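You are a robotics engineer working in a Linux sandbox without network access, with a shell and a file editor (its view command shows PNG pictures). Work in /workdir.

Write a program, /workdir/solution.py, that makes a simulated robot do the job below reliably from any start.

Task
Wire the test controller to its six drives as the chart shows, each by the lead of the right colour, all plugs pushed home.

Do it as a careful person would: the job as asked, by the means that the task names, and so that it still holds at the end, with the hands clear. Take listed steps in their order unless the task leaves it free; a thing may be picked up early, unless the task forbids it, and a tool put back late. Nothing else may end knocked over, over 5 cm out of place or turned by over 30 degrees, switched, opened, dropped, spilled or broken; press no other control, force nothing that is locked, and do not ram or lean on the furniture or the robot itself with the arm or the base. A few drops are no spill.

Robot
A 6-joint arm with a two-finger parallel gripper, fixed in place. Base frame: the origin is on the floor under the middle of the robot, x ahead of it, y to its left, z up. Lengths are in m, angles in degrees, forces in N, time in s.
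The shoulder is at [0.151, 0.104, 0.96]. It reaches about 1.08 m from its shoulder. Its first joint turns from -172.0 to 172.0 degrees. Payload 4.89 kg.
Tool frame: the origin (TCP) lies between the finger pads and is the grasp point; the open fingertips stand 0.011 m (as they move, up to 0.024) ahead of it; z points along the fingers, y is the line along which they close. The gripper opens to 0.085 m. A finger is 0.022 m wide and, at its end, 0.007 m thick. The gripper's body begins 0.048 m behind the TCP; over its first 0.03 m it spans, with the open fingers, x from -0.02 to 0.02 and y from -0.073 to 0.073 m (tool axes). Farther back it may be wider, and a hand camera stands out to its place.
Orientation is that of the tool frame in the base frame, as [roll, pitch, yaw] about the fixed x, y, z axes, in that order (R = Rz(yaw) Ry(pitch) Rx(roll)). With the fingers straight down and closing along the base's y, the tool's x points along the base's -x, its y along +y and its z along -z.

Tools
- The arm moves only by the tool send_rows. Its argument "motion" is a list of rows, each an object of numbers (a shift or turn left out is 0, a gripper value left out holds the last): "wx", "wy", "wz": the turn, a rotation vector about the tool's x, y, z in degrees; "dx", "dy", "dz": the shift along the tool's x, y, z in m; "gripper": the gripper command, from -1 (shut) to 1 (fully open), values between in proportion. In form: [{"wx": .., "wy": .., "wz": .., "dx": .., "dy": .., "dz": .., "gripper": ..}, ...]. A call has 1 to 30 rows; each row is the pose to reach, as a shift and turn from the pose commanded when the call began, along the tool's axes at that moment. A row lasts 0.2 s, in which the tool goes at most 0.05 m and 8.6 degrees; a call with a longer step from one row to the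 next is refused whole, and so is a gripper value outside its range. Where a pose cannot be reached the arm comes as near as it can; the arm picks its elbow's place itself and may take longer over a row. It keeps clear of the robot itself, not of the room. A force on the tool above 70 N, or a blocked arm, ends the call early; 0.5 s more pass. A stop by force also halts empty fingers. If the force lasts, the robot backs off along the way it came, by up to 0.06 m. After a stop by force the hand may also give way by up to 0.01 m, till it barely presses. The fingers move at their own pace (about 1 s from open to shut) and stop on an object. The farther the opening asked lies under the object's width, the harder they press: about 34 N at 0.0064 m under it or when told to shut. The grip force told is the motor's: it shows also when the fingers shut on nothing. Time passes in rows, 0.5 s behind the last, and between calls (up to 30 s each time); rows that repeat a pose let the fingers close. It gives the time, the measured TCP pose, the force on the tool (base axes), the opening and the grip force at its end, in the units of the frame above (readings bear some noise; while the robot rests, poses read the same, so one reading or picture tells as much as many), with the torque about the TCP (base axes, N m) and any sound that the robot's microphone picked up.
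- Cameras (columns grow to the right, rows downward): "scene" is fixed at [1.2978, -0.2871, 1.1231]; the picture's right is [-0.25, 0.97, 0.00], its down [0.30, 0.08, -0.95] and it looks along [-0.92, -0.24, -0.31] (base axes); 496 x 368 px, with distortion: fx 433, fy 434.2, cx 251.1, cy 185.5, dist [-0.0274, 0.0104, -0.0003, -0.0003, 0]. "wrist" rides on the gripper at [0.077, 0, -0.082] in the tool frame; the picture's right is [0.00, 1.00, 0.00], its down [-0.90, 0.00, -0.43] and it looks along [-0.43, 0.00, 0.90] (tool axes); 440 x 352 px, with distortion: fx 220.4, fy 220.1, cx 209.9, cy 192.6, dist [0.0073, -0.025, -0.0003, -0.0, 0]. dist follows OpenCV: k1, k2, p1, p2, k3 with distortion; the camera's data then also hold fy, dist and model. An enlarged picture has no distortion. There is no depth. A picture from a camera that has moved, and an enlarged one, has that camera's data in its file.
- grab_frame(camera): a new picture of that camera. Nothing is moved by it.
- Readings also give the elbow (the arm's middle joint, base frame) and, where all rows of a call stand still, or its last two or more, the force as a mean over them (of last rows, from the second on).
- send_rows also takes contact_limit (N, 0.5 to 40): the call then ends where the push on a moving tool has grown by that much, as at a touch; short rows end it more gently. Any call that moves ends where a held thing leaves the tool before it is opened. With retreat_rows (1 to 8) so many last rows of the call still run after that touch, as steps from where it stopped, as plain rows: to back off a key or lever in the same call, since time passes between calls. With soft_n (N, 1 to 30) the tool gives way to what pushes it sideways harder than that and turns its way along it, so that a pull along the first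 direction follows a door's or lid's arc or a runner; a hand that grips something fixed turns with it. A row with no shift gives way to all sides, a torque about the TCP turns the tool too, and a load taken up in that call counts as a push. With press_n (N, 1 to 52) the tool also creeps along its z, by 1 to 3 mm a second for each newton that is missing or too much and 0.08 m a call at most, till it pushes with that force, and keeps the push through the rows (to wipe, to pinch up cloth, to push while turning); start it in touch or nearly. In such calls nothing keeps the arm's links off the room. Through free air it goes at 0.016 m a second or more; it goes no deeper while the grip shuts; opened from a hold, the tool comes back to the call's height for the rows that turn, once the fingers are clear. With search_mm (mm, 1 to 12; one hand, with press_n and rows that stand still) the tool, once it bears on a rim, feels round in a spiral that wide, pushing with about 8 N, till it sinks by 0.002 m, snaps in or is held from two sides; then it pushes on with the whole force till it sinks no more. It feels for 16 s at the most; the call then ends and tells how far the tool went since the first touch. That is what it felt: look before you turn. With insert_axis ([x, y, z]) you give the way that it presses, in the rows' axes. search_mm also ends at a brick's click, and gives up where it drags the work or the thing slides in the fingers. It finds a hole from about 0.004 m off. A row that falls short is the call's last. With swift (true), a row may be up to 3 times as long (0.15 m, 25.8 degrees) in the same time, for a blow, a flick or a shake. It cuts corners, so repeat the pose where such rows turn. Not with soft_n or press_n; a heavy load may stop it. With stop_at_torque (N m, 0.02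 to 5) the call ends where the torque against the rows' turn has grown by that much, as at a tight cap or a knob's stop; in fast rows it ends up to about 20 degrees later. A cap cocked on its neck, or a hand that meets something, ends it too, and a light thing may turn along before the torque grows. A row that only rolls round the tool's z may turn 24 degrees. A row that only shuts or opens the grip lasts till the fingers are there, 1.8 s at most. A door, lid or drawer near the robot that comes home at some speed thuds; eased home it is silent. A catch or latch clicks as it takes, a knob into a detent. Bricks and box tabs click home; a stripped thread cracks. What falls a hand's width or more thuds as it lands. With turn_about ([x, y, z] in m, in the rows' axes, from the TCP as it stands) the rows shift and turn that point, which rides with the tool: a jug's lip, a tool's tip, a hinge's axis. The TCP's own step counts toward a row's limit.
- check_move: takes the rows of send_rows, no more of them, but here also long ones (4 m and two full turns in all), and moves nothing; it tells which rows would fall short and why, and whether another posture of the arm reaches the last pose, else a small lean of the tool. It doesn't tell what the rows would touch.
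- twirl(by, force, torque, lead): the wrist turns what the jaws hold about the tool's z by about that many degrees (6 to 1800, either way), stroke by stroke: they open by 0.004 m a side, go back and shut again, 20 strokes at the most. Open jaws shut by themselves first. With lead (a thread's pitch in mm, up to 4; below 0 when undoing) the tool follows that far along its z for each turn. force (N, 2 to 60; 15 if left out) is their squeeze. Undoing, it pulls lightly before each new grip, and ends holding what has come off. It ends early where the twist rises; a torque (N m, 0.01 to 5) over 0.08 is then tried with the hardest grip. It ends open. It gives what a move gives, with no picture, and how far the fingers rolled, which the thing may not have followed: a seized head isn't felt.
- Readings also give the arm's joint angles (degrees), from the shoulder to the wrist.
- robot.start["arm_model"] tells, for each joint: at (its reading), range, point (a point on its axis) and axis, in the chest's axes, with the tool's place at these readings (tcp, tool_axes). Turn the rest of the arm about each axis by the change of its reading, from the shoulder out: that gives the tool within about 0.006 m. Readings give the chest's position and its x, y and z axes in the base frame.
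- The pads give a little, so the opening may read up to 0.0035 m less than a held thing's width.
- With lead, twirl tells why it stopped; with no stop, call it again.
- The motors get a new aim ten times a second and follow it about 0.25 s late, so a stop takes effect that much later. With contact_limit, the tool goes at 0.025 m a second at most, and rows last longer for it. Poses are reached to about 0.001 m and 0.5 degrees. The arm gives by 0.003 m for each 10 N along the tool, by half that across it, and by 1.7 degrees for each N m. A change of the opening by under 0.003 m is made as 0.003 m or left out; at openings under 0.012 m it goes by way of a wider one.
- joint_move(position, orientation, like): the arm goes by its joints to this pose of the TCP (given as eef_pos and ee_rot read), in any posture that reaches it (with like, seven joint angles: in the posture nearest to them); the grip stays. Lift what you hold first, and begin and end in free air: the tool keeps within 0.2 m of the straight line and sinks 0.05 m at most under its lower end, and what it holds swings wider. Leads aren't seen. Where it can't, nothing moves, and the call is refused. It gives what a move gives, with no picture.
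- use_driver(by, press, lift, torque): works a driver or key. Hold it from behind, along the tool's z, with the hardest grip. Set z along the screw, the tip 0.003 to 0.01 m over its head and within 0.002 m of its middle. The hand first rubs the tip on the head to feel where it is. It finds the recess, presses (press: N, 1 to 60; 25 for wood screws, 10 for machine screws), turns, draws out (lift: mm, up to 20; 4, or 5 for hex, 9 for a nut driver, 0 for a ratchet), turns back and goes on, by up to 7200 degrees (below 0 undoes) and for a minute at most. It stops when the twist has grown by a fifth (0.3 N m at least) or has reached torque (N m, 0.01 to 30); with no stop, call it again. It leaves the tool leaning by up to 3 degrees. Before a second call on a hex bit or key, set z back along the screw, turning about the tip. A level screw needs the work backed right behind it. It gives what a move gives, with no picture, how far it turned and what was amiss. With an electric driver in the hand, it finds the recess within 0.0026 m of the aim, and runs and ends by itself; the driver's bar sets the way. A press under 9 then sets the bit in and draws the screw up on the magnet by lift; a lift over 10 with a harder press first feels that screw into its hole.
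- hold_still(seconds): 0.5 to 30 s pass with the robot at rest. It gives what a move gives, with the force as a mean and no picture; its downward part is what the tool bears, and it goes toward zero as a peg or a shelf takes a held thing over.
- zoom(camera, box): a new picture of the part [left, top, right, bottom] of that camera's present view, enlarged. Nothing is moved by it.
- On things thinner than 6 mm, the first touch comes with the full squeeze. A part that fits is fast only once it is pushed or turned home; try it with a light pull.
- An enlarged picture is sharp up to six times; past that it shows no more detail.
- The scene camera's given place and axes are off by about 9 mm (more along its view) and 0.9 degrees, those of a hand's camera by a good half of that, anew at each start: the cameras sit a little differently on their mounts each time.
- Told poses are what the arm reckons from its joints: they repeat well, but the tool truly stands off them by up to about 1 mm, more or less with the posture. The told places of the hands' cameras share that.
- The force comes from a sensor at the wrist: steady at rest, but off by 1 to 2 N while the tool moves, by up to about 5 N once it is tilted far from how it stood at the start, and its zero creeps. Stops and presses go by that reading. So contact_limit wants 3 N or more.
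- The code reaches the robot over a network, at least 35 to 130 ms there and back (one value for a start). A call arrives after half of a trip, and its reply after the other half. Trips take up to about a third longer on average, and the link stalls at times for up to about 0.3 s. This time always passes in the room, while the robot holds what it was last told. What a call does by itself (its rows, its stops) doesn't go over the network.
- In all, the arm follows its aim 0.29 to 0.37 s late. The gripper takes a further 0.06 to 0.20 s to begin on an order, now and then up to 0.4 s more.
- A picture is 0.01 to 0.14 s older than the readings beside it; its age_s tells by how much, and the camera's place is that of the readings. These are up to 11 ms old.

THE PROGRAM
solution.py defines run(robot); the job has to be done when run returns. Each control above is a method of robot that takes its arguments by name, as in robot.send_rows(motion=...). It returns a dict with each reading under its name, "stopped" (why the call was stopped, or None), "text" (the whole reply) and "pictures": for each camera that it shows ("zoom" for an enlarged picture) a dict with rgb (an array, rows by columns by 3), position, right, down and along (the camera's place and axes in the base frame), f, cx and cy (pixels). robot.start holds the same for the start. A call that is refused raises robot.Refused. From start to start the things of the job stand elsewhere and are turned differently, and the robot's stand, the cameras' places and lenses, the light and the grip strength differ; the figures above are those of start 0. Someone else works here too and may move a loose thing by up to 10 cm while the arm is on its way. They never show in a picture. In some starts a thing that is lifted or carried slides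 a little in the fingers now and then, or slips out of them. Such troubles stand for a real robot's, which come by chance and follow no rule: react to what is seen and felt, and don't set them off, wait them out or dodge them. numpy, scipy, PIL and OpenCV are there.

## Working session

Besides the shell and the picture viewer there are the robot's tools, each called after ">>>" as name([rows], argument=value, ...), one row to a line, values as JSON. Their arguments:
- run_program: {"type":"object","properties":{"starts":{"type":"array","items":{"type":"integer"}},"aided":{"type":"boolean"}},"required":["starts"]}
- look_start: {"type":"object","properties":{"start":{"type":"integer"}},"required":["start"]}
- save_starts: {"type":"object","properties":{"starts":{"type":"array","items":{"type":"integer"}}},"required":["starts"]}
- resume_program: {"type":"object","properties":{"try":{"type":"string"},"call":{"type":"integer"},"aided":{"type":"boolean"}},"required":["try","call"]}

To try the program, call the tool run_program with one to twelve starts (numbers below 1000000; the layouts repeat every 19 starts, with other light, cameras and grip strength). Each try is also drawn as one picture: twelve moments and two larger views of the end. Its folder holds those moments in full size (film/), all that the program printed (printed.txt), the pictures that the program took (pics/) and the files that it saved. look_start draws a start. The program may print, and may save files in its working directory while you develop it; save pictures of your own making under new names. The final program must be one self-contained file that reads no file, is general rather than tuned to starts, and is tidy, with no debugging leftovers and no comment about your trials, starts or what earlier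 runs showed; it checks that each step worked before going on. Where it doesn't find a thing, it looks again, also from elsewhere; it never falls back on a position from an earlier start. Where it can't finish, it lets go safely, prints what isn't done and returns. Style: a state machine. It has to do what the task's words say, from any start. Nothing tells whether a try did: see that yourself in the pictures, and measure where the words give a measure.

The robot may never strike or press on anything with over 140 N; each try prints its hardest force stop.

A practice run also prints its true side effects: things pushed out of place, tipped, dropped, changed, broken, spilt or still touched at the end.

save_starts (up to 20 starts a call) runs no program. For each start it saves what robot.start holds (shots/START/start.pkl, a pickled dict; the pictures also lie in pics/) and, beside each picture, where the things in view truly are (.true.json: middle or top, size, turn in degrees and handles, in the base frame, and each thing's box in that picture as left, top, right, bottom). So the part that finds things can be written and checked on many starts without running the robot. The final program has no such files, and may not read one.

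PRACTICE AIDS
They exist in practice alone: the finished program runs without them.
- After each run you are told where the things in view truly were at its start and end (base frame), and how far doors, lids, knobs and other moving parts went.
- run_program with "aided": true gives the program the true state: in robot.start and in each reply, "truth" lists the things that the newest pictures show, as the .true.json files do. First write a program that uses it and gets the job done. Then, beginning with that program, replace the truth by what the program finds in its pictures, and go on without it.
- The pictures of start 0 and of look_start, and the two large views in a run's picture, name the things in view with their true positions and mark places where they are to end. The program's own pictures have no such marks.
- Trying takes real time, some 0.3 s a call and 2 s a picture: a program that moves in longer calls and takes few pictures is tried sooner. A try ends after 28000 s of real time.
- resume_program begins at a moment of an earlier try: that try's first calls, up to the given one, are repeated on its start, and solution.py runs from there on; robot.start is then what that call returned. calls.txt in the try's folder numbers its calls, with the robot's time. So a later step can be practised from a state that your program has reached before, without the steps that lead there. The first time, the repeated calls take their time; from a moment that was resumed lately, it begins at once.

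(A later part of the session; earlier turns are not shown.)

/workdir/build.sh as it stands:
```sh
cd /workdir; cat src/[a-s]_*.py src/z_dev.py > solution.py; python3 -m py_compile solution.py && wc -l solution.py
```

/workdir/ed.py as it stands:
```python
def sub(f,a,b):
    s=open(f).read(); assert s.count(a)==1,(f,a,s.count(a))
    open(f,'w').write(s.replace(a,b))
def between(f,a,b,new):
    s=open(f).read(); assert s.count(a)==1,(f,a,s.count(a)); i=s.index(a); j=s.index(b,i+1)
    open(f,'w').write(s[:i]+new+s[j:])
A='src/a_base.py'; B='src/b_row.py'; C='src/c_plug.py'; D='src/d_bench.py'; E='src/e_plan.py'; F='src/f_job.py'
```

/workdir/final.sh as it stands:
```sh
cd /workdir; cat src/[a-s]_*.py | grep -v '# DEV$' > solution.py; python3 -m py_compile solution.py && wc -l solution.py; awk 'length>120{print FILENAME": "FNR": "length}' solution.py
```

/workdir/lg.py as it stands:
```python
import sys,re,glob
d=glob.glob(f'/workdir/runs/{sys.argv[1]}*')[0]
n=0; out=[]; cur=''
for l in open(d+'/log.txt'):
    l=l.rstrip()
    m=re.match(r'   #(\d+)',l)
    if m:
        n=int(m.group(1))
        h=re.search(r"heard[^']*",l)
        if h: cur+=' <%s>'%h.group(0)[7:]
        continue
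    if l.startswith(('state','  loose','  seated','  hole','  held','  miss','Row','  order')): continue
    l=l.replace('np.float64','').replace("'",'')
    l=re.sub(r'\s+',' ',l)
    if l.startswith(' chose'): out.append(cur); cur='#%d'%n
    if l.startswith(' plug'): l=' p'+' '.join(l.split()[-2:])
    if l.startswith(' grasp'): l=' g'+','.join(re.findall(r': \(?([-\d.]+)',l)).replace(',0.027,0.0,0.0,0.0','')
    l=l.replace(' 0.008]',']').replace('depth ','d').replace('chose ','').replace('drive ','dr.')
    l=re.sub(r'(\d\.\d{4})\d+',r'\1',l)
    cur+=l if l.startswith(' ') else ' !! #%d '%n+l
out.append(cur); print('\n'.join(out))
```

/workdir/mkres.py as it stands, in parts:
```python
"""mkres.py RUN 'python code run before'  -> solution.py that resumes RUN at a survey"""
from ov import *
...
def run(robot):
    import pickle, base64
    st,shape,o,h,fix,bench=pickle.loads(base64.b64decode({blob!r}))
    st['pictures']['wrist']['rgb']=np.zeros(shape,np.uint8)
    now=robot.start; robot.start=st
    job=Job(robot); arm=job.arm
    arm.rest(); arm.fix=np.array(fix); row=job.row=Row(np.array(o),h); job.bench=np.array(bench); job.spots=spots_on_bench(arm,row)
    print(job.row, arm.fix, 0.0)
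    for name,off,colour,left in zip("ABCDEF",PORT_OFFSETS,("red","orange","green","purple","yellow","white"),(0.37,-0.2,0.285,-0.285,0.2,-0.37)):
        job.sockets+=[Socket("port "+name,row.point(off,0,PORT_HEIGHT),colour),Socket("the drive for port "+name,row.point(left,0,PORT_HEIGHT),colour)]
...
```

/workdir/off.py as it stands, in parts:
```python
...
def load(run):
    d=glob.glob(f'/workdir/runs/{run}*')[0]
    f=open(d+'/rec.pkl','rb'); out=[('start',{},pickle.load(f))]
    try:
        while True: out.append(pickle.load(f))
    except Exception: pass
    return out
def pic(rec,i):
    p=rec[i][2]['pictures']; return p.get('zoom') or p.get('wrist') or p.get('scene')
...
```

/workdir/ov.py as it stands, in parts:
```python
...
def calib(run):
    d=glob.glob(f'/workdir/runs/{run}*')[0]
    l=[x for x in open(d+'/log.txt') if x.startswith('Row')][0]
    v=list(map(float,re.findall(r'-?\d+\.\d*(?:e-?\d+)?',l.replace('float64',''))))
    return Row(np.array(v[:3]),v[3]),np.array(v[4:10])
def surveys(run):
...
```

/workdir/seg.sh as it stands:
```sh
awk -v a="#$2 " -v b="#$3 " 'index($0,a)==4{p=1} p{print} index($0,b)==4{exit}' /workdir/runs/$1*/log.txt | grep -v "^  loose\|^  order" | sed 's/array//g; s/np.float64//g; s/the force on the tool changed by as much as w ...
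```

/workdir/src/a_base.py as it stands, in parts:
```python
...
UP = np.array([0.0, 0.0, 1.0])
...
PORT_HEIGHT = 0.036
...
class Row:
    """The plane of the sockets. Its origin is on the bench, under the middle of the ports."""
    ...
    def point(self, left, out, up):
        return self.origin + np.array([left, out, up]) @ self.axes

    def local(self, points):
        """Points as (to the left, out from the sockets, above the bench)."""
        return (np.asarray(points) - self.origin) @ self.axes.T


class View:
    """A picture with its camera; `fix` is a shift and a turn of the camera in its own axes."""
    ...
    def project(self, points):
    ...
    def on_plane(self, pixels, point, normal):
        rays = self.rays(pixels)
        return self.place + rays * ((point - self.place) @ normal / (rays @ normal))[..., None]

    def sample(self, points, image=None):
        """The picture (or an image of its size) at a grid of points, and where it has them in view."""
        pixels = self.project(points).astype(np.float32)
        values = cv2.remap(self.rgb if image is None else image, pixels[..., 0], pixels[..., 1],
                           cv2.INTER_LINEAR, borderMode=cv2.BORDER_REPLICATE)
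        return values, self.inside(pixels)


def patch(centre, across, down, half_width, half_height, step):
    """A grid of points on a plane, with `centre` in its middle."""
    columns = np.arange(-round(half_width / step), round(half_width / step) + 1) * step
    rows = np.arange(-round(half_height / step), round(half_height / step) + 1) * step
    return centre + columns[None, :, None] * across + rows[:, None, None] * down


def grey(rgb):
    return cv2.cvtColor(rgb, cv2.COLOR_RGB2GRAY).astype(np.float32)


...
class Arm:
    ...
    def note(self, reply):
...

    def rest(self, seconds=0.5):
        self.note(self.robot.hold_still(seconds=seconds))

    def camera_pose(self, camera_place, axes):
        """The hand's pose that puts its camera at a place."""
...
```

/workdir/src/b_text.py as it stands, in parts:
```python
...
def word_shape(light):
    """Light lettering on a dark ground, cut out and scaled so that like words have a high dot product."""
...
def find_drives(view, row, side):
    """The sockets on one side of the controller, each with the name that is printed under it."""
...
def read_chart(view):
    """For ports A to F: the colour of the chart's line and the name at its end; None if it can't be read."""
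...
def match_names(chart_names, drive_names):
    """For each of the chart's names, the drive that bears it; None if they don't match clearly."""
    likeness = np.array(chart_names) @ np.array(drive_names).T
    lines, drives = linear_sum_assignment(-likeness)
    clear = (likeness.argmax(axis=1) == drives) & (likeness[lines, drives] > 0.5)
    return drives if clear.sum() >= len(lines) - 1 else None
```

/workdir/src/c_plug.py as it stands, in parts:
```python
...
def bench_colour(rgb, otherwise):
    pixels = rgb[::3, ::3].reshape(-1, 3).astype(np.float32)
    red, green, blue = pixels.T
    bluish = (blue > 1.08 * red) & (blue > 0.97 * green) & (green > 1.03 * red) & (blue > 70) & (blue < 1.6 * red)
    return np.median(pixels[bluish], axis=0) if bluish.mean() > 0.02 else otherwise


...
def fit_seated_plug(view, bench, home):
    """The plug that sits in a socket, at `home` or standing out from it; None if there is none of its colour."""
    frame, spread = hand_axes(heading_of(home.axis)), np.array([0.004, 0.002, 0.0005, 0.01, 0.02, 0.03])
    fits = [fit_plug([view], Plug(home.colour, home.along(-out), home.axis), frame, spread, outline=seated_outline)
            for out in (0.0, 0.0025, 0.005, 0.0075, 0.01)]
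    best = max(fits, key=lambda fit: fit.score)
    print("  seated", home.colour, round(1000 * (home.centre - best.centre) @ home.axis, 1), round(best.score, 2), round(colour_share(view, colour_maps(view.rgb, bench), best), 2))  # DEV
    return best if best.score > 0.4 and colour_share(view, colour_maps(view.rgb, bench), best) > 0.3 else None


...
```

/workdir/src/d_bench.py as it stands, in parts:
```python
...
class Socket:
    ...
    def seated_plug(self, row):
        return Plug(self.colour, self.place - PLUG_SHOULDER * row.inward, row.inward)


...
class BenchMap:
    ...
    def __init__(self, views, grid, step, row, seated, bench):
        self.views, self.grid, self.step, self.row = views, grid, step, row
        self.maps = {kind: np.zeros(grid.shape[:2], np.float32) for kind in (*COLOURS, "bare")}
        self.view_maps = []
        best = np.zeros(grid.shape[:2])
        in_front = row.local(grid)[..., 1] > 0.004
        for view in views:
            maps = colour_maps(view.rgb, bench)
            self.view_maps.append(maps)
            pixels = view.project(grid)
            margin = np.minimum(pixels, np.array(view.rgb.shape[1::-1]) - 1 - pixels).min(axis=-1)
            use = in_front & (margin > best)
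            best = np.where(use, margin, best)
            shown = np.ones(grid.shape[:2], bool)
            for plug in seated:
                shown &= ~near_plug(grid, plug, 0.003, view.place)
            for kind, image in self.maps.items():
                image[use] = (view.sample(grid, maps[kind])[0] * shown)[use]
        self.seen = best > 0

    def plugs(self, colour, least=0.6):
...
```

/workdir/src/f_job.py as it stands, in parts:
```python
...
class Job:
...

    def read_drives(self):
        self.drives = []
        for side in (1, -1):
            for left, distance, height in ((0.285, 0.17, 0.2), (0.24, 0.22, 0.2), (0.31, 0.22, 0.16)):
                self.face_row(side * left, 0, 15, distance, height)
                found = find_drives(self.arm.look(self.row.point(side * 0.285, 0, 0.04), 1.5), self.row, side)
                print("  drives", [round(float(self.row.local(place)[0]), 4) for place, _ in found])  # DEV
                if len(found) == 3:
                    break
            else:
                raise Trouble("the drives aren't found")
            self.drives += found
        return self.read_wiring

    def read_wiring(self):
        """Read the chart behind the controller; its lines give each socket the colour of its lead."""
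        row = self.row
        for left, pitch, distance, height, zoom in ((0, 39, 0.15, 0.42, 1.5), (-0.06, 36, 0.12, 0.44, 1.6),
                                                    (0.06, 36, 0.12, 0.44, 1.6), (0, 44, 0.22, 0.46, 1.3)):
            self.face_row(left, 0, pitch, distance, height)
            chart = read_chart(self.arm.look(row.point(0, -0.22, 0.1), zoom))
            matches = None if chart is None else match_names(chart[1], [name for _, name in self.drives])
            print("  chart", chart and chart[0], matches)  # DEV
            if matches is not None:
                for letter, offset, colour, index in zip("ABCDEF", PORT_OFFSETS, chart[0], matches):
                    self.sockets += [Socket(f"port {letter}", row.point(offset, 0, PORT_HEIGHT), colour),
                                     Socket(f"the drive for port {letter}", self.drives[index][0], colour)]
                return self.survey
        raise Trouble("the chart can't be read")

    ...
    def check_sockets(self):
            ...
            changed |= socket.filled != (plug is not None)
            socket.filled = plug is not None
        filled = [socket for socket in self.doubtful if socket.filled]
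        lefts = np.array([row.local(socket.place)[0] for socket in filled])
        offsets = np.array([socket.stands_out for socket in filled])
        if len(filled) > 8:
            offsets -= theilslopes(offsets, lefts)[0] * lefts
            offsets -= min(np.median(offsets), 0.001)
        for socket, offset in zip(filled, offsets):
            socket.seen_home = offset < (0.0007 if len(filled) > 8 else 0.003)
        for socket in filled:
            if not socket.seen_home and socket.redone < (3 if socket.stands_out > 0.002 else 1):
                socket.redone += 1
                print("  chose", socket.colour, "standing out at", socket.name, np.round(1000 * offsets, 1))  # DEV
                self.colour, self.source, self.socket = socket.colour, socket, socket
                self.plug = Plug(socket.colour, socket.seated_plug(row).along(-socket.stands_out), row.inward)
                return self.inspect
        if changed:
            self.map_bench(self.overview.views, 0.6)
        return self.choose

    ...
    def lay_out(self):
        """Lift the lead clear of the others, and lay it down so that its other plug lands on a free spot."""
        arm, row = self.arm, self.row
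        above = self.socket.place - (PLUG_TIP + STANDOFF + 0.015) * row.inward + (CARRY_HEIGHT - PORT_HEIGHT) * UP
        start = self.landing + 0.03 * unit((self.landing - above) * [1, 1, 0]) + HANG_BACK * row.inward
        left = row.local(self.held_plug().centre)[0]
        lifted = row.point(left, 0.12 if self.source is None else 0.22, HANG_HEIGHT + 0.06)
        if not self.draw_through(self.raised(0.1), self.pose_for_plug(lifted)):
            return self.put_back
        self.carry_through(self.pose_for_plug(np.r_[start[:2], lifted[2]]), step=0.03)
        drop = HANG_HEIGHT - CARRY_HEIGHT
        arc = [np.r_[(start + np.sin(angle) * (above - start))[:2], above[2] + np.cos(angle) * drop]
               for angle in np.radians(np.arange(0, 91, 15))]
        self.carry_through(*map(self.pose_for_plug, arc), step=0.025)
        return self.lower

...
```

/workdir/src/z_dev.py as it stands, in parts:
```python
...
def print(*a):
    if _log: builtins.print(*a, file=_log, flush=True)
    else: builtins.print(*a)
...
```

View /workdir/tmp/v.png

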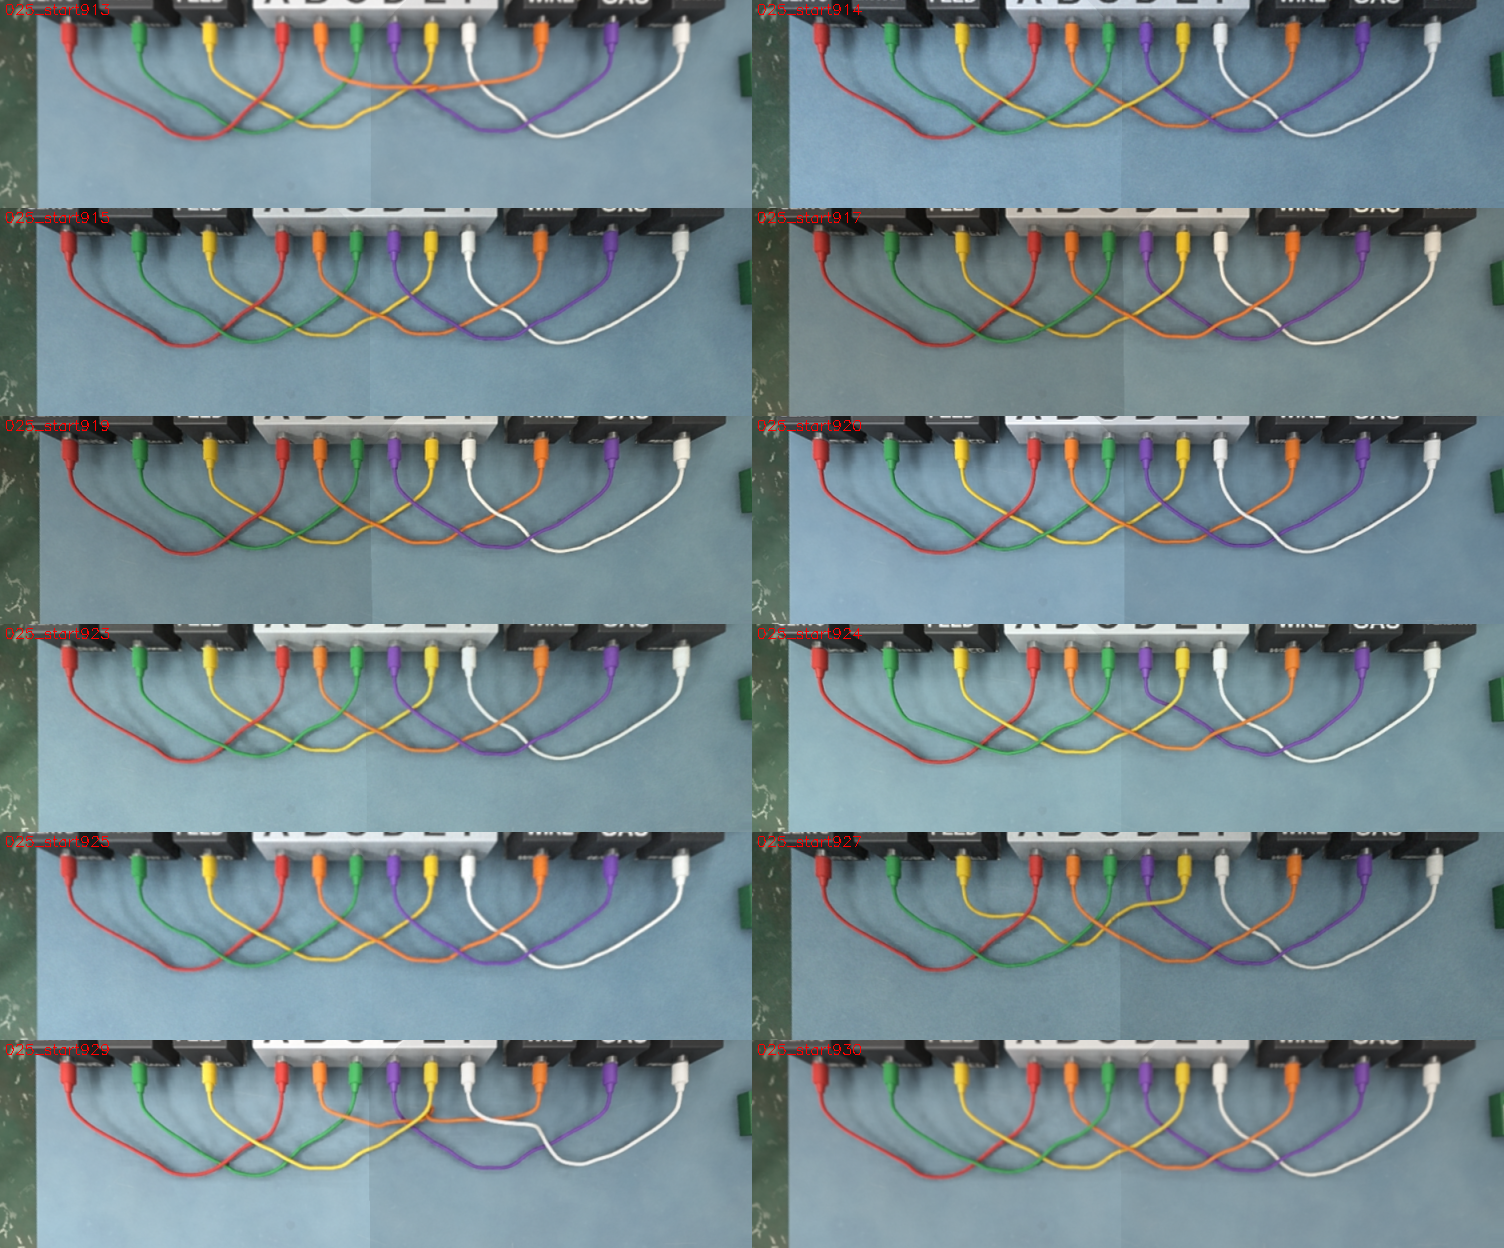

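```bash
cd /workdir && cat > e4.py <<'EOF'
from ed import *
sub(C,"for out in (0.0, 0.0025, 0.005, 0.0075, 0.01)]","for out in (0.0, -0.0025, 0.0025, 0.005, 0.0075, 0.01)]")
sub(F,'''        for socket in filled:
            if not socket.seen_home and socket.redone < (3 if socket.stands_out > 0.002 else 1):
''','''        for socket, offset in zip(filled, offsets):
            if not socket.seen_home and socket.redone < (3 if offset > 0.002 else 1):
''')
EOF
python3 e4.py; cat > t30.py <<'EOF'
from ov import *
run='025_start927'; r=load(run); row,fix=calib(run); bench=bench_colour(pic(r,surveys(run)[0][0])['rgb'],None)
for n in (329,361,393):
    fit_seated_plug(View(pic(r,n),fix),bench,Socket('',row.point(-0.285,0,PORT_HEIGHT),'purple').seated_plug(row))
EOF
python3 t30.py;  grep "seated white" runs/02[12]*/log.txt | awk '$(NF-1)<0.62' | cut -c1-200 | head -3; grep -h "depth\|^  hole\|chose" runs/025_start927/log.txt | tr '\n' ' ' | sed 's/chose/\n/g' | cut -c1-170
```

```text
  seated purple -3.0 0.9 1.0
  seated purple -3.5 0.92 1.0
  seated purple -3.4 0.88 1.0
runs/022_start720/log.txt:  seated white -1.4 0.1 0.0
runs/022_start720/log.txt:  seated white 4.6 0.12 0.0
runs/022_start720/log.txt:  seated white 2.0 0.06 0.0
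  
 red [0.108 0.147 0.008] -> aside    
 orange [-0.281  0.075  0.008] -> aside    
 green [-0.155  0.074  0.008] -> aside    
 white [-0.115  0.064  0.008] -> dr.F [-0.07   0.18   0.008]   hole [-0.0009 -0.      0.0026]   depth 0.011   depth 0.0154   
 white [-0.163  0.14   0.008] -> F    hole [ 0.0003 -0.      0.001 ]   depth 0.0094   depth 0.0134   
 purple [0.276 0.111 0.008] -> dr.D [-0.02   0.21   0.008]   hole [ 0.0003 -0.      0.0022]   depth 0.0108   depth 0.0147   
 purple [-0.109  0.183  0.008] -> D    hole [ 0.0004 -0.      0.0006]   depth 0.008   depth 0.0122   
 yellow [0.1   0.057 0.008] -> dr.E [-0.08   0.19   0.008]   hole [ 0.0014  0.     -0.0006]   depth 0.0065   depth 0.011   
 yellow [0.034 0.162 0.008] -> E    hole [ 0.0002 -0.      0.0008]   depth 0.0084   depth 0.013   
 red [0.179 0.15  0.008] -> dr.A [0.09  0.19  0.008]   hole [-0.0002  0.     -0.0019]   depth 0.0048   depth 0.0094   
 red [0.155 0.169 0.008] -> A    hole [ 0.0004  0.     -0.0002]   depth 0.0069   depth 0.011   
 green [-0.158  0.194  0.008] -> dr.C [-0.01   0.18   0.008]   hole [ 0.0005 -0.     -0.0013]   depth 0.0055   depth 0.0101   
 green [0.059 0.147 0.008] -> C    hole [ 0.0005 -0.      0.0005]   depth 0.0075   depth 0.0118   
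 orange [-0.277  0.192  0.008] -> B [-0.2    0.21   0.008]   hole [ 0.0004 -0.     -0.0001]   depth 0.0071   depth 0.0114   
 orange [-0.138  0.179  0.008] -> dr.B    hole [0.0016 0.     0.0019]   depth 0.0098   depth 0.0141   
 purple standing out at the drive for port D [-0.3  0.7  0.  -0.5 -0.6 -0.3 -0.   1.6  0.1  0.3 -0.9  1. ]   
 red standing out at the drive for port A [-0.5  1.  -0.  -0.6 -0.6 -0.5  0.   2.4  0.1  0.1 -1.   0.5] 
```

```bash
cd /workdir && cat src/b_row.py src/b_text.py | head -215
```

```text
# ------------------------------------------------------------------- controller and sockets

def busy_point(scene):
    """Roughly where the scene camera sees the reds and purples of the leads and the chart."""
    hsv = cv2.cvtColor(cv2.GaussianBlur(scene.rgb, (0, 0), 0.8), cv2.COLOR_RGB2HSV)
    vivid = (hsv[..., 1] > 110) & (hsv[..., 2] > 90) & ((hsv[..., 0] < 7) | (hsv[..., 0] > 125))
    pixels = np.argwhere(vivid)[:, ::-1]
    pixels = np.vstack([pixels, scene.centre])
    pixels = pixels[scene.rays(pixels)[:, 2] < -0.05]
    if not len(pixels):
        return None
    points = scene.on_plane(pixels, UP * (USUAL_BENCH_HEIGHT + 0.02), UP)
    points = points[np.linalg.norm(points[:, :2], axis=1) < 1.15]
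    return np.median(points, axis=0) if len(points) else None


def spot_controller(view, robot_place):
    """The row that a look from above suggests, or None: a blue stripe behind light lettering, between dark drives."""
    step = 0.005
    middle = view.on_plane(view.centre, UP * (USUAL_BENCH_HEIGHT + BOX_HEIGHT), UP)
    rgb = cv2.GaussianBlur(view.rgb, (0, 0), 1.0).astype(np.float32) + 10
    tones = np.dstack([np.clip(np.log(rgb[..., 2] / rgb[..., 0]), 0, 0.7) * (rgb[..., 2] > 90), np.log(grey(rgb))])

    def band(image, left, back, width, depth):
        mean = cv2.blur(image, (round(width / step) | 1, round(depth / step) | 1))
        return np.roll(mean, (-round(back / step), -round(left / step)), axis=(0, 1))

    best, best_score = None, 0.035
    for heading in heading_of(middle - robot_place) + np.arange(-90, 91, 3):
        grid = patch(middle, level(heading + 90), level(heading), 0.7, 0.7, step)
        image, seen = view.sample(grid, tones)
        stripe, lettering = band(image, 0, 0.07, 0.27, 0.03), band(image, 0, 0.025, 0.27, 0.04)
        bench = band(image, 0, -0.1, 0.4, 0.08)
        drives = np.maximum(*(band(image, left, 0.04, 0.16, 0.06) for left in (0.23, -0.23)))
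        in_view = band(np.float32(seen), 0, 0.045, 0.36, 0.09) > 0.97
        faces_robot = (grid - robot_place) @ level(heading) > 0.1
        scores = (np.maximum(stripe - lettering, 0)[..., 0] * np.clip((bench - lettering)[..., 0] / 0.12, 0, 1)
                  * np.clip((lettering - drives)[..., 1], 0, 0.6) * in_view * faces_robot)
        if scores.max() > best_score:
            best_score, best = scores.max(), Row(grid.reshape(-1, 3)[scores.argmax()] - BOX_HEIGHT * UP, heading)
    return best


def socket_scores(view, centre, row, half_width, half_height, step):
    """How well a dark hole in a light rim fits at each point of a piece of the sockets' plane."""
    reach = round(RIM_RADIUS / step) + 1
    radius = np.hypot(*np.mgrid[-reach:reach + 1, -reach:reach + 1]) * step
    rim = np.clip((radius - HOLE_RADIUS) / step + 0.5, 0, 1).astype(np.float32)
    used = np.float32(radius <= RIM_RADIUS)
    grid = patch(centre, row.left, -UP, half_width + reach * step, half_height + reach * step, step)
    rgb, seen = view.sample(grid)
    light = np.sqrt(grey(rgb) + 4)
    template = (rim - np.average(rim, weights=used)) * used
    mean = cv2.filter2D(light, -1, used / used.sum())
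    variance = np.maximum(cv2.filter2D(light * light, -1, used / used.sum()) - mean * mean, 0.02)
    scores = cv2.filter2D(light, -1, template) / np.sqrt(variance * used.sum() * (template ** 2).sum())
    scores *= cv2.erode(np.uint8(seen), disc(reach))
    return scores[reach:-reach, reach:-reach], grid[reach:-reach, reach:-reach]


def find_socket(view, guess, row, window=0.007):
    """The socket near `guess`, on the plane through it that is parallel to the row, or None."""
    step = 0.0002
    scores, grid = socket_scores(view, guess, row, window, window, step)
    i, j = np.unravel_index(scores.argmax(), scores.shape)
    if scores[i, j] < 0.55 or min(i, j) == 0 or max(i, j) == len(scores) - 1:
        return None

    def vertex(before, peak, after):
        return 0.5 * (before - after) / min(before - 2 * peak + after, -1e-9)

    return grid[i, j] + step * (vertex(*scores[i, j - 1:j + 2]) * row.left - vertex(*scores[i - 1:i + 2, j]) * UP)


def socket_peaks(view, centre, row, half_width, half_height):
    scores, grid = socket_scores(view, centre, row, half_width, half_height, 0.0005)
    peaks = (scores == ndimage.maximum_filter(scores, 31)) & (scores > 0.6)
    return grid[peaks], scores[peaks]


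def find_ports(view, row):
    """Pixels of the six evenly spaced ports, from left to right, or None."""
    points, scores = socket_peaks(view, row.point(0, 0, PORT_HEIGHT), row, 0.3, 0.04)
    best, best_score = None, 0.0
    for first in points:
        for last in points:
            if 4 * PORT_PITCH < (first - last) @ row.left < 6 * PORT_PITCH:
                misses = np.linalg.norm(np.linspace(first, last, 6)[:, None] - points, axis=2)
                nearest = misses.argmin(axis=1)
                if misses.min(axis=1).max() < 0.006 and scores[nearest].sum() > best_score:
                    best, best_score = points[nearest], scores[nearest].sum()
    return None if best is None else view.project(best)


def fit_row(sightings, row):
    """The row and the camera's correction that best explain (view, port, pixel) sightings."""
    def unpack(values):
        return Row(row.origin + values[:3], row.heading + np.degrees(values[3])), values[4:]

    def misses(values):
        trial, fix = unpack(values)
        errors = [fix[:3] / 0.005 * 0.25, fix[3:] / 0.009 * 0.25]
        for view, ports, pixels in sightings:
            view.correct(fix)
            points = trial.point(0, 0, PORT_HEIGHT) + PORT_OFFSETS[ports, None] * trial.left
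            errors.append(((view.project(points) - pixels) * 220.0 / view.focal).ravel())
        return np.concatenate(errors)

    result = least_squares(misses, np.zeros(10), loss="soft_l1", f_scale=0.5, x_scale=0.01)
    error = float(np.sqrt(np.mean(misses(result.x)[6:] ** 2)))
    return (*unpack(result.x), error)


# ------------------------------------------------------------- the chart and the drives' names

CHART_HUES = {"red": 0, "orange": 25, "yellow": 50, "green": 130, "purple": 275}


def word_shape(light):
    """Light lettering on a dark ground, cut out and scaled so that like words have a high dot product."""
    ground, peak = np.percentile(light, [30, 98])
    ink = np.clip((light - ground) / max(peak - ground, 1), 0, 1)
    middle = np.s_[len(ink) // 3:-len(ink) // 3, len(ink.T) // 4:-len(ink.T) // 4]
    for threshold in (0.5, 0.7, 0.9):
        labels, _ = ndimage.label(ink > threshold)
        rim = np.r_[labels[0], labels[-1], labels[:, 0], labels[:, -1]]
        letters = (labels > 0) & ~np.isin(labels, rim) & (np.bincount(labels.ravel())[labels] > 10)
        if letters[middle].sum() > 0.85 * np.count_nonzero(labels[middle]):
            break
    if not letters.any():
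        return np.zeros(16 * 80)
    left, top, width, height = cv2.boundingRect(np.uint8(letters))
    word = cv2.resize(np.float32(ink[top:top + height, left:left + width]), (80, 16), interpolation=cv2.INTER_AREA)
    word = cv2.GaussianBlur(word, (0, 0), 1.2)
    return unit((word - word.mean()).ravel() + 1e-9)


def find_drives(view, row, side):
    """The sockets on one side of the controller, each with the name that is printed under it."""
    guesses, _ = socket_peaks(view, row.point(side * 0.3, 0, PORT_HEIGHT), row, 0.145, 0.004)
    places = [place for place in (find_socket(view, guess, row, 0.003) for guess in guesses) if place is not None]
    drives = []
    for place in sorted(places, key=lambda place: -place @ row.left):
        left = row.local(place)[0]
        name, _ = view.sample(patch(row.point(left, 0, 0.0148), -row.left, -UP, 0.029, 0.0085, 0.0003))
        drives.append((row.point(left, 0, PORT_HEIGHT), word_shape(grey(name))))
    return drives


def chart_labels(rgb):
    """The corners of the chart's six dark labels, from the top down, or None."""
    brightest = cv2.GaussianBlur(rgb.max(axis=2), (0, 0), 0.7).astype(np.float32)
    paper = cv2.dilate(cv2.medianBlur(np.uint8(brightest), 7), disc(20))
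    for share in (0.5, 0.42, 0.58, 0.35, 0.66, 0.75):
        dark = ndimage.binary_fill_holes(brightest < share * paper)
        solid = cv2.morphologyEx(np.uint8(dark), cv2.MORPH_OPEN, np.ones((9, 9), np.uint8))
        boxes = []
        for contour in cv2.findContours(solid, cv2.RETR_LIST, cv2.CHAIN_APPROX_NONE)[0]:
            points = contour[:, 0].astype(np.float32)
            corners = points[[(points @ way).argmax() for way in ((-1, -1), (1, -1), (1, 1), (-1, 1))]]
            width, height = np.linalg.norm(corners[1] - corners[0]), np.linalg.norm(corners[3] - corners[0])
            if height > 8 and 2.2 < width / height < 6 and cv2.contourArea(corners) > 0.85 * cv2.contourArea(contour):
                boxes.append(corners)
        for box in boxes:
            width = np.linalg.norm(box[1] - box[0])
            column = sorted((other for other in boxes if np.all(np.abs(other - box)[:, 0] < 0.5 * width)),
                            key=lambda other: other[0, 1])
            steps = np.diff([other[:, 1].mean() for other in column])
            if len(column) == 6 and steps.max() < 1.5 * steps.min():
                return column
    return None


def read_chart(view):
    """For ports A to F: the colour of the chart's line and the name at its end; None if it can't be read."""
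    rgb = np.ascontiguousarray(view.rgb[::-1, ::-1])
    labels = chart_labels(rgb)
    if labels is None:
        return None
    names, misfits = [], []
    for corners in labels:
        flatten = cv2.getPerspectiveTransform(corners, np.float32([(160, 0), (320, 0), (320, 48), (160, 48)]))
        line = cv2.warpPerspective(rgb, flatten, (320, 48), borderMode=cv2.BORDER_REPLICATE)
        names.append(word_shape(grey(line[2:-2, 162:-2])))
        paper = np.percentile(line[:, 60:150].reshape(-1, 3), 85, axis=0)
        tints = np.float32(np.median(line[12:36, 90:150], axis=1) / paper)
        hues, saturations, _ = cv2.cvtColor(tints[None], cv2.COLOR_RGB2HSV)[0].T
        vivid = np.argsort(saturations)[-4]
        misfits.append([abs(wrap(hues[vivid] - CHART_HUES[colour])) / 25 + 10 * max(0.3 - saturations[vivid], 0)
                        if colour in CHART_HUES else 4 * saturations[vivid] for colour in COLOURS])
    lines, colours = linear_sum_assignment(misfits)
    if np.array(misfits)[lines, colours].max() > 1.3:
        return None
    return [COLOURS[index] for index in colours], names


def match_names(chart_names, drive_names):
    """For each of the chart's names, the drive that bears it; None if they don't match clearly."""
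    likeness = np.array(chart_names) @ np.array(drive_names).T
    lines, drives = linear_sum_assignment(-likeness)
    clear = (likeness.argmax(axis=1) == drives) & (likeness[lines, drives] > 0.5)
    return drives if clear.sum() >= len(lines) - 1 else None
```

```bash
cd /workdir && cat > e5.py <<'EOF'
from ed import *
sub('src/b_text.py',"row, 0.145, 0.004)","row, 0.145, 0.006)")
sub('src/b_text.py','''        left = row.local(place)[0]
        name, _ = view.sample(patch(row.point(left, 0, 0.0148), -row.left, -UP, 0.029, 0.0085, 0.0003))
        drives.append((row.point(left, 0, PORT_HEIGHT), word_shape(grey(name))))
''','''        place = view.on_plane(view.project(place), row.point(0, 0, PORT_HEIGHT), UP)
        name, _ = view.sample(patch(place - 0.0212 * UP, -row.left, -UP, 0.029, 0.0085, 0.0003))
        drives.append((place, word_shape(grey(name))))
''')
EOF
python3 e5.py; cat > t31.py <<'EOF'
from ov import *
from multiprocessing import Pool
def work(run):
    r=load(run); row,fix=calib(run); ids={'read_drives':[],'read_wiring':[]}; st=''
    for l in open(f'runs/{run}/log.txt'):
        if l.startswith('state'): st=l.split()[1]
        m=re.match(r'   #(\d+) zoom',l)
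        if m and st in ids: ids[st].append(int(m.group(1)))
    if len(ids['read_drives'])!=2: return None
    dr=[d for n,s in zip(ids['read_drives'],(1,-1)) for d in find_drives(View(pic(r,n),fix),row,s)]
    if len(dr)!=6: return run,len(dr)
    left,out,_=row.local([p for p,_ in dr]).T; k=np.degrees(left@out/(left@left))
    ch=read_chart(View(pic(r,ids['read_wiring'][-1]),fix)); L=np.array(ch[1])@np.array([n for _,n in dr]).T
    m=match_names(ch[1],[n for _,n in dr]); good=L[np.arange(6),[0,3,1,4,2,5]]; L2=L.copy(); L2[np.arange(6),[0,3,1,4,2,5]]=-1
    e=(row.heading+45)%90-45
    return run,e,e+k,np.abs(left-[.37,.285,.2,-.2,-.285,-.37]).max()*1000,out.mean()*1000,good.min(),(good-L2.max(1)).min(),list(m)==[0,3,1,4,2,5]
runs=[d[5:] for pre in ('018','019','020','021','022','024','025') for d in sorted(glob.glob(f'runs/{pre}*'))]
with Pool(2) as p: R=[x for x in p.map(work,runs) if x]
print([x for x in R if len(x)==2]); A=np.array([x[1:] for x in R if len(x)>2],float); print(len(runs),len(A))
print('before sd',A[:,0].std(),abs(A[:,0]).max(),'after',A[:,1].std(),abs(A[:,1]).max(),'mix',[(w,round((A[:,0]*(1-w)+A[:,1]*w).std(),3)) for w in (.5,.7,.85)])
print('left err max',A[:,2].max(),'mean out',A[:,3].mean(),A[:,3].std(),'likeness min',A[:,4].min(),'margin',A[:,5].min(),'all right',A[:,6].all())
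EOF
python3 t31.py
```

```text
[]
72 72
before sd 0.15038630711492512 0.4827136056549932 after 0.04596381391976273 0.15161708700713913 mix [(0.5, np.float64(0.086)), (0.7, np.float64(0.064)), (0.85, np.float64(0.051))]
left err max 1.5064877262719878 mean out -0.5561989527964915 0.20800895268003322 likeness min 0.5294815022379424 margin 0.47955344327651306 all right True
```

```bash
cd /workdir && cat > e6.py <<'EOF'
from ed import *
sub(F,'''    def read_drives(self):
        self.drives = []
''','''    def read_drives(self):
        """Find the drives' sockets and names; lying far out along the row, the sockets also tell its heading best."""
        self.drives = []
''')
sub(F,'''            self.drives += found
        return self.read_wiring
''','''            self.drives += found
        left, out, _ = self.row.local([place for place, _ in self.drives]).T
        self.row = Row(self.row.origin, self.row.heading + np.degrees(left @ out / (left @ left)))
        print("Row2", self.row, self.arm.fix)  # DEV
        return self.read_wiring
''')
sub(F,'''                    self.sockets += [Socket(f"port {letter}", row.point(offset, 0, PORT_HEIGHT), colour),
                                     Socket(f"the drive for port {letter}", self.drives[index][0], colour)]
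''','''                    drive = row.point(row.local(self.drives[index][0])[0], 0, PORT_HEIGHT)
                    self.sockets += [Socket(f"port {letter}", row.point(offset, 0, PORT_HEIGHT), colour),
                                     Socket(f"the drive for port {letter}", drive, colour)]
''')
sub('ov.py',"if x.startswith('Row')][0]","if x.startswith('Row')][-1].replace('Row2','')")
EOF
python3 e6.py; python3 lg.py 025_start929 | cut -c1-250 | sed -n 6,12p; bash seg.sh 025_start929 146 166 200
```

```text
#97 purple [0.296 0.113] -> D [-0.26 0.21] p0.86 0.92 g0.0 p0.9 0.96 d0.009 <snap> d0.0132
#119 purple [-0.207 0.148] -> dr.D p0.88 0.99 g0.0 p0.92 0.94 d0.0081 <snap> d0.0116 curl -1.0
#139 orange [0.012 0.263] -> B [-0.21 0.2] p0.85 0.93 g0.262 p0.85 0.85 d0.0003 searched, d0.0062 d0.0062 d0.0063 backed out d0.008 <snap> d0.0107
#171 orange anew from port B to port B [-0.21 0.2] -1.0 p0.81 0.99 g0.206,0.027,0.004,0.0,0.0 p0.79 0.81 <pop> d0.0084 <snap> d0.0129
#196 orange [-0.043 0.19] -> dr.B p0.87 0.98 g0.0 p0.9 0.95 d0.0079 <snap> d0.0114 curl 1.0
#216 red [0.147 0.117] -> A [0.28 0.21] p0.82 0.88 g0.09 p0.84 0.87 caught
#231 red [0.149 0.118] -> drag drag [0.1257 0.1775 0.008 ] 0.064 end [0.1499 0.1183 0.008 ] to [-0.05 0.22] gap 0.0036 curl 1.0
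   #146 zoom
  plug [0.0103 0.2632 0.0087] [-0.5623  0.8252  0.0536] 0.85 0.85
   #147 t=322.1 send n=3  p=[0.3865, -0.308, 0.7874] r=[-173.8, -0.2, -55.5] F=[-0.8, 0.5, 0.0] gap=0.026  
   #148 t=324.6 send n=9 {'contact_limit': 4} p=[0.39, -0.3077, 0.7668] r=[-174.2, 0.2, -55.5] F=[-0.8, -0.1, 0.3] gap=0.026  
   #149 t=326.1 send n=1  p=[0.39, -0.3077, 0.7668] r=[-174.2, 0.2, -56.0] F=[-0.74, 0.19, 0.18] gap=0.0156  
   #150 zoom
  held (([-0.0002,  0.    ,  0.0186]), ([-1.   ,  0.   ,  0.003])) 0.86 was (([-0.0002,  0.0002,  0.0186]), ([-1.   ,  0.   ,  0.003])) seen [-0.0003  0.      0.0167] [-0.9991 -0.0014 -0.0415]
state lay_out
   #151 t=344.4 send n=26 {'contact_limit': 7} p=[0.3937, -0.4479, 1.1687] r=[179.9, 0.0, 89.9] F=[-0.7, 0.2, -1.2] gap=0.0156  
   #152 t=347.1 send n=10  p=[0.1433, -0.4466, 1.17] r=[-179.7, 0.5, 89.9] F=[-0.2, 0.3, -0.5] gap=0.0156  
   #153 t=352.9 send n=25  p=[0.4492, -0.5039, 0.8541] r=[-179.9, 0.3, 89.9] F=[-0.5, 0.1, -0.1] gap=0.0156  
state lower
   #154 t=354.2 send n=3  p=[0.4483, -0.5201, 0.8538] r=[-179.8, 0.2, 89.9] F=[-0.3, 0.5, -0.7] gap=0.0156  
   #155 t=357.3 send n=6 {'contact_limit': 4.5} p=[0.4485, -0.5206, 0.7949] r=[179.6, -0.2, 89.9] F=[-0.7, 0.3, 0.2] gap=0.0156  
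state line_up
   #156 zoom
  held (([-0.0002,  0.0001,  0.0186]), ([-1.   ,  0.   ,  0.003])) 0.88 was (([-0.0002,  0.    ,  0.0186]), ([-1.   ,  0.   ,  0.003])) seen [-0.0008  0.0001  0.0171] [-0.9987 -0.0028 -0.0518]
  hole [ 0.0003 -0.      0.0002]
state enter
   #157 t=358.8 send n=3  p=[0.4464, -0.5345, 0.7954] r=[179.9, 0.3, 89.9] F=[-0.6, 1.3, -0.5] gap=0.0156  
  miss [ 0.002  -0.0029 -0.0006]
   #158 t=360.6 send n=13 {'contact_limit': 12} p=[0.4472, -0.5377, 0.7951] r=[-179.9, 0.2, 89.9] F=[-1.0, 1.4, -0.3] gap=0.0156 row 6: LIMIT 
  depth 0.0003
   #159 t=364.2 send n=3 {'press_n': 20, 'search_mm': 4} p=[0.4472, -0.5439, 0.7935] r=[-180.0, -0.6, 90.9] F=[-1.01, 8.89, 0.05] gap=0.0156 row 3: it sank and bears again, or is held from two sides; 
  searched, depth 0.0062
state push_home
   #160 t=365.9 send n=10 {'contact_limit': 18} p=[0.447, -0.544, 0.7936] r=[-180.0, -0.8, 91.2] F=[-1.3, 3.2, 0.2] gap=0.0156 row 5: LIMIT 
  depth 0.0062
   #161 t=367.8 send n=10 {'contact_limit': 28} p=[0.4472, -0.5441, 0.7936] r=[-180.0, -0.8, 90.9] F=[-4.3, 5.1, 2.6] gap=0.0156 row 6: LIMIT 
  depth 0.0063
state back_out
   #162 t=369.9 send n=7  p=[0.4479, -0.5212, 0.7928] r=[-179.9, -0.7, 90.7] F=[-0.9, 0.0, -0.7] gap=0.0156  
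  backed out
state line_up
   #163 zoom
  held (([-0.0002,  0.0001,  0.0186]), ([-1.   ,  0.   ,  0.003])) 0.89 was (([-0.0002,  0.0001,  0.0186]), ([-1.   ,  0.   ,  0.003])) seen [-0.0008  0.0001  0.0171] [-0.9989 -0.002  -0.047 ]
  hole [0.0004 0.     0.0006]
state enter
   #164 t=371.4 send n=3  p=[0.4468, -0.5348, 0.795] r=[-179.8, 0.2, 89.8] F=[-0.5, 0.8, -0.7] gap=0.0156  
  miss [ 0.0018 -0.0026 -0.0001]
   #165 t=374.0 send n=13 {'contact_limit': 12} p=[0.4475, -0.5456, 0.7936] r=[-180.0, -0.3, 89.9] F=[-0.8, -0.1, -3.4] gap=0.0156 row 10: the force on the tool changed by as much as was ask 
  depth 0.008
state push_home
   #166 t=375.9 send n=10 {'contact_limit': 18} p=[0.4471, -0.5483, 0.7936] r=[179.9, -0.3, 90.3] F=[-0.3, 1.8, -4.3] gap=0.0156 row 7: LIMIT ['heard: snap']
```

```bash
cd /workdir && bash final.sh && cat > unused.py <<'EOF'
import ast,re,collections
s=open('solution.py').read(); t=ast.parse(s)
words=collections.Counter(re.findall(r'[A-Za-z_]\w*',s))
names=set()
for n in ast.walk(t):
    if isinstance(n,(ast.FunctionDef,ast.ClassDef)): names.add(n.name)
    if isinstance(n,ast.Name) and isinstance(n.ctx,ast.Store): names.add(n.id)
    if isinstance(n,ast.alias): names.add(n.asname or n.name)
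print('once',[n for n in names if words[n]==1])
loads={n.attr for n in ast.walk(t) if isinstance(n,ast.Attribute) and isinstance(n.ctx,ast.Load)}
print('attr never read',{n.attr for n in ast.walk(t) if isinstance(n,ast.Attribute) and isinstance(n.ctx,ast.Store)}-loads)
used=loads|{n.id for n in ast.walk(t) if isinstance(n,ast.Name) and isinstance(n.ctx,ast.Load)}
print('defs unused',[n.name for n in ast.walk(t) if isinstance(n,ast.FunctionDef) and n.name not in used])
for f in ast.walk(t):
    if isinstance(f,ast.FunctionDef):
        st={n.id for n in ast.walk(f) if isinstance(n,ast.Name) and isinstance(n.ctx,ast.Store)}|{a.arg for a in f.args.args}
        ld={n.id for n in ast.walk(f) if isinstance(n,ast.Name) and isinstance(n.ctx,ast.Load)}
        if st-ld-{'_','self'}: print(f.name,st-ld-{'_','self'})
EOF
python3 unused.py; grep -n "print(\|DEV\|traceback\|open(" solution.py | cut -c1-140
```

```text
1978 solution.py
once []
attr never read {'seen'}
defs unused ['__init__', '__init__', '__init__', '__init__']
lay_out {'arm'}
1311:                print(f"{state.__name__}: {trouble}")
1966:            print(f"finish: {trouble}")
1968:            print("Not done: the controller, its drives or the chart couldn't be made out.")
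1971:                print(f"Not done: the {socket.colour} lead isn't plugged into {socket.name}.")
1973:                print(f"Not sure: the {socket.colour} plug in {socket.name} wasn't seen to be home.")
```

```bash
cd /workdir && grep -n "\.rest(\|\.seen\b" src/*.py *.py | cut -c1-120; cat > e7.py <<'EOF'
from ed import *
sub(A,'''    def rest(self, seconds=0.5):
        self.note(self.robot.hold_still(seconds=seconds))

''','')
sub(D,'''        self.seen = best > 0
''','')
sub(F,'''        """Lift the lead clear of the others, and lay it down so that its other plug lands on a free spot."""
        arm, row = self.arm, self.row
''','''        """Lift the lead clear of the others, and lay it down so that its other plug lands on a free spot."""
        row = self.row
''')
sub('mkres.py','arm.rest();','arm.note(robot.hold_still(seconds=0.5));')
EOF
python3 e7.py; bash final.sh; python3 unused.py; mkdir -p bak/v24 && cp src/*.py bak/v24/; bash build.sh
```

```text
src/d_bench.py:57:        self.seen = best > 0
mkres.py:17:    arm.rest(); arm.fix=np.array(fix); row=job.row=Row(np.array(o),h); job.bench=np.array(bench); job.spots=
solution.py:918:        self.seen = best > 0
1974 solution.py
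once []
attr never read set()
defs unused ['__init__', '__init__', '__init__', '__init__']
2048 solution.py
```

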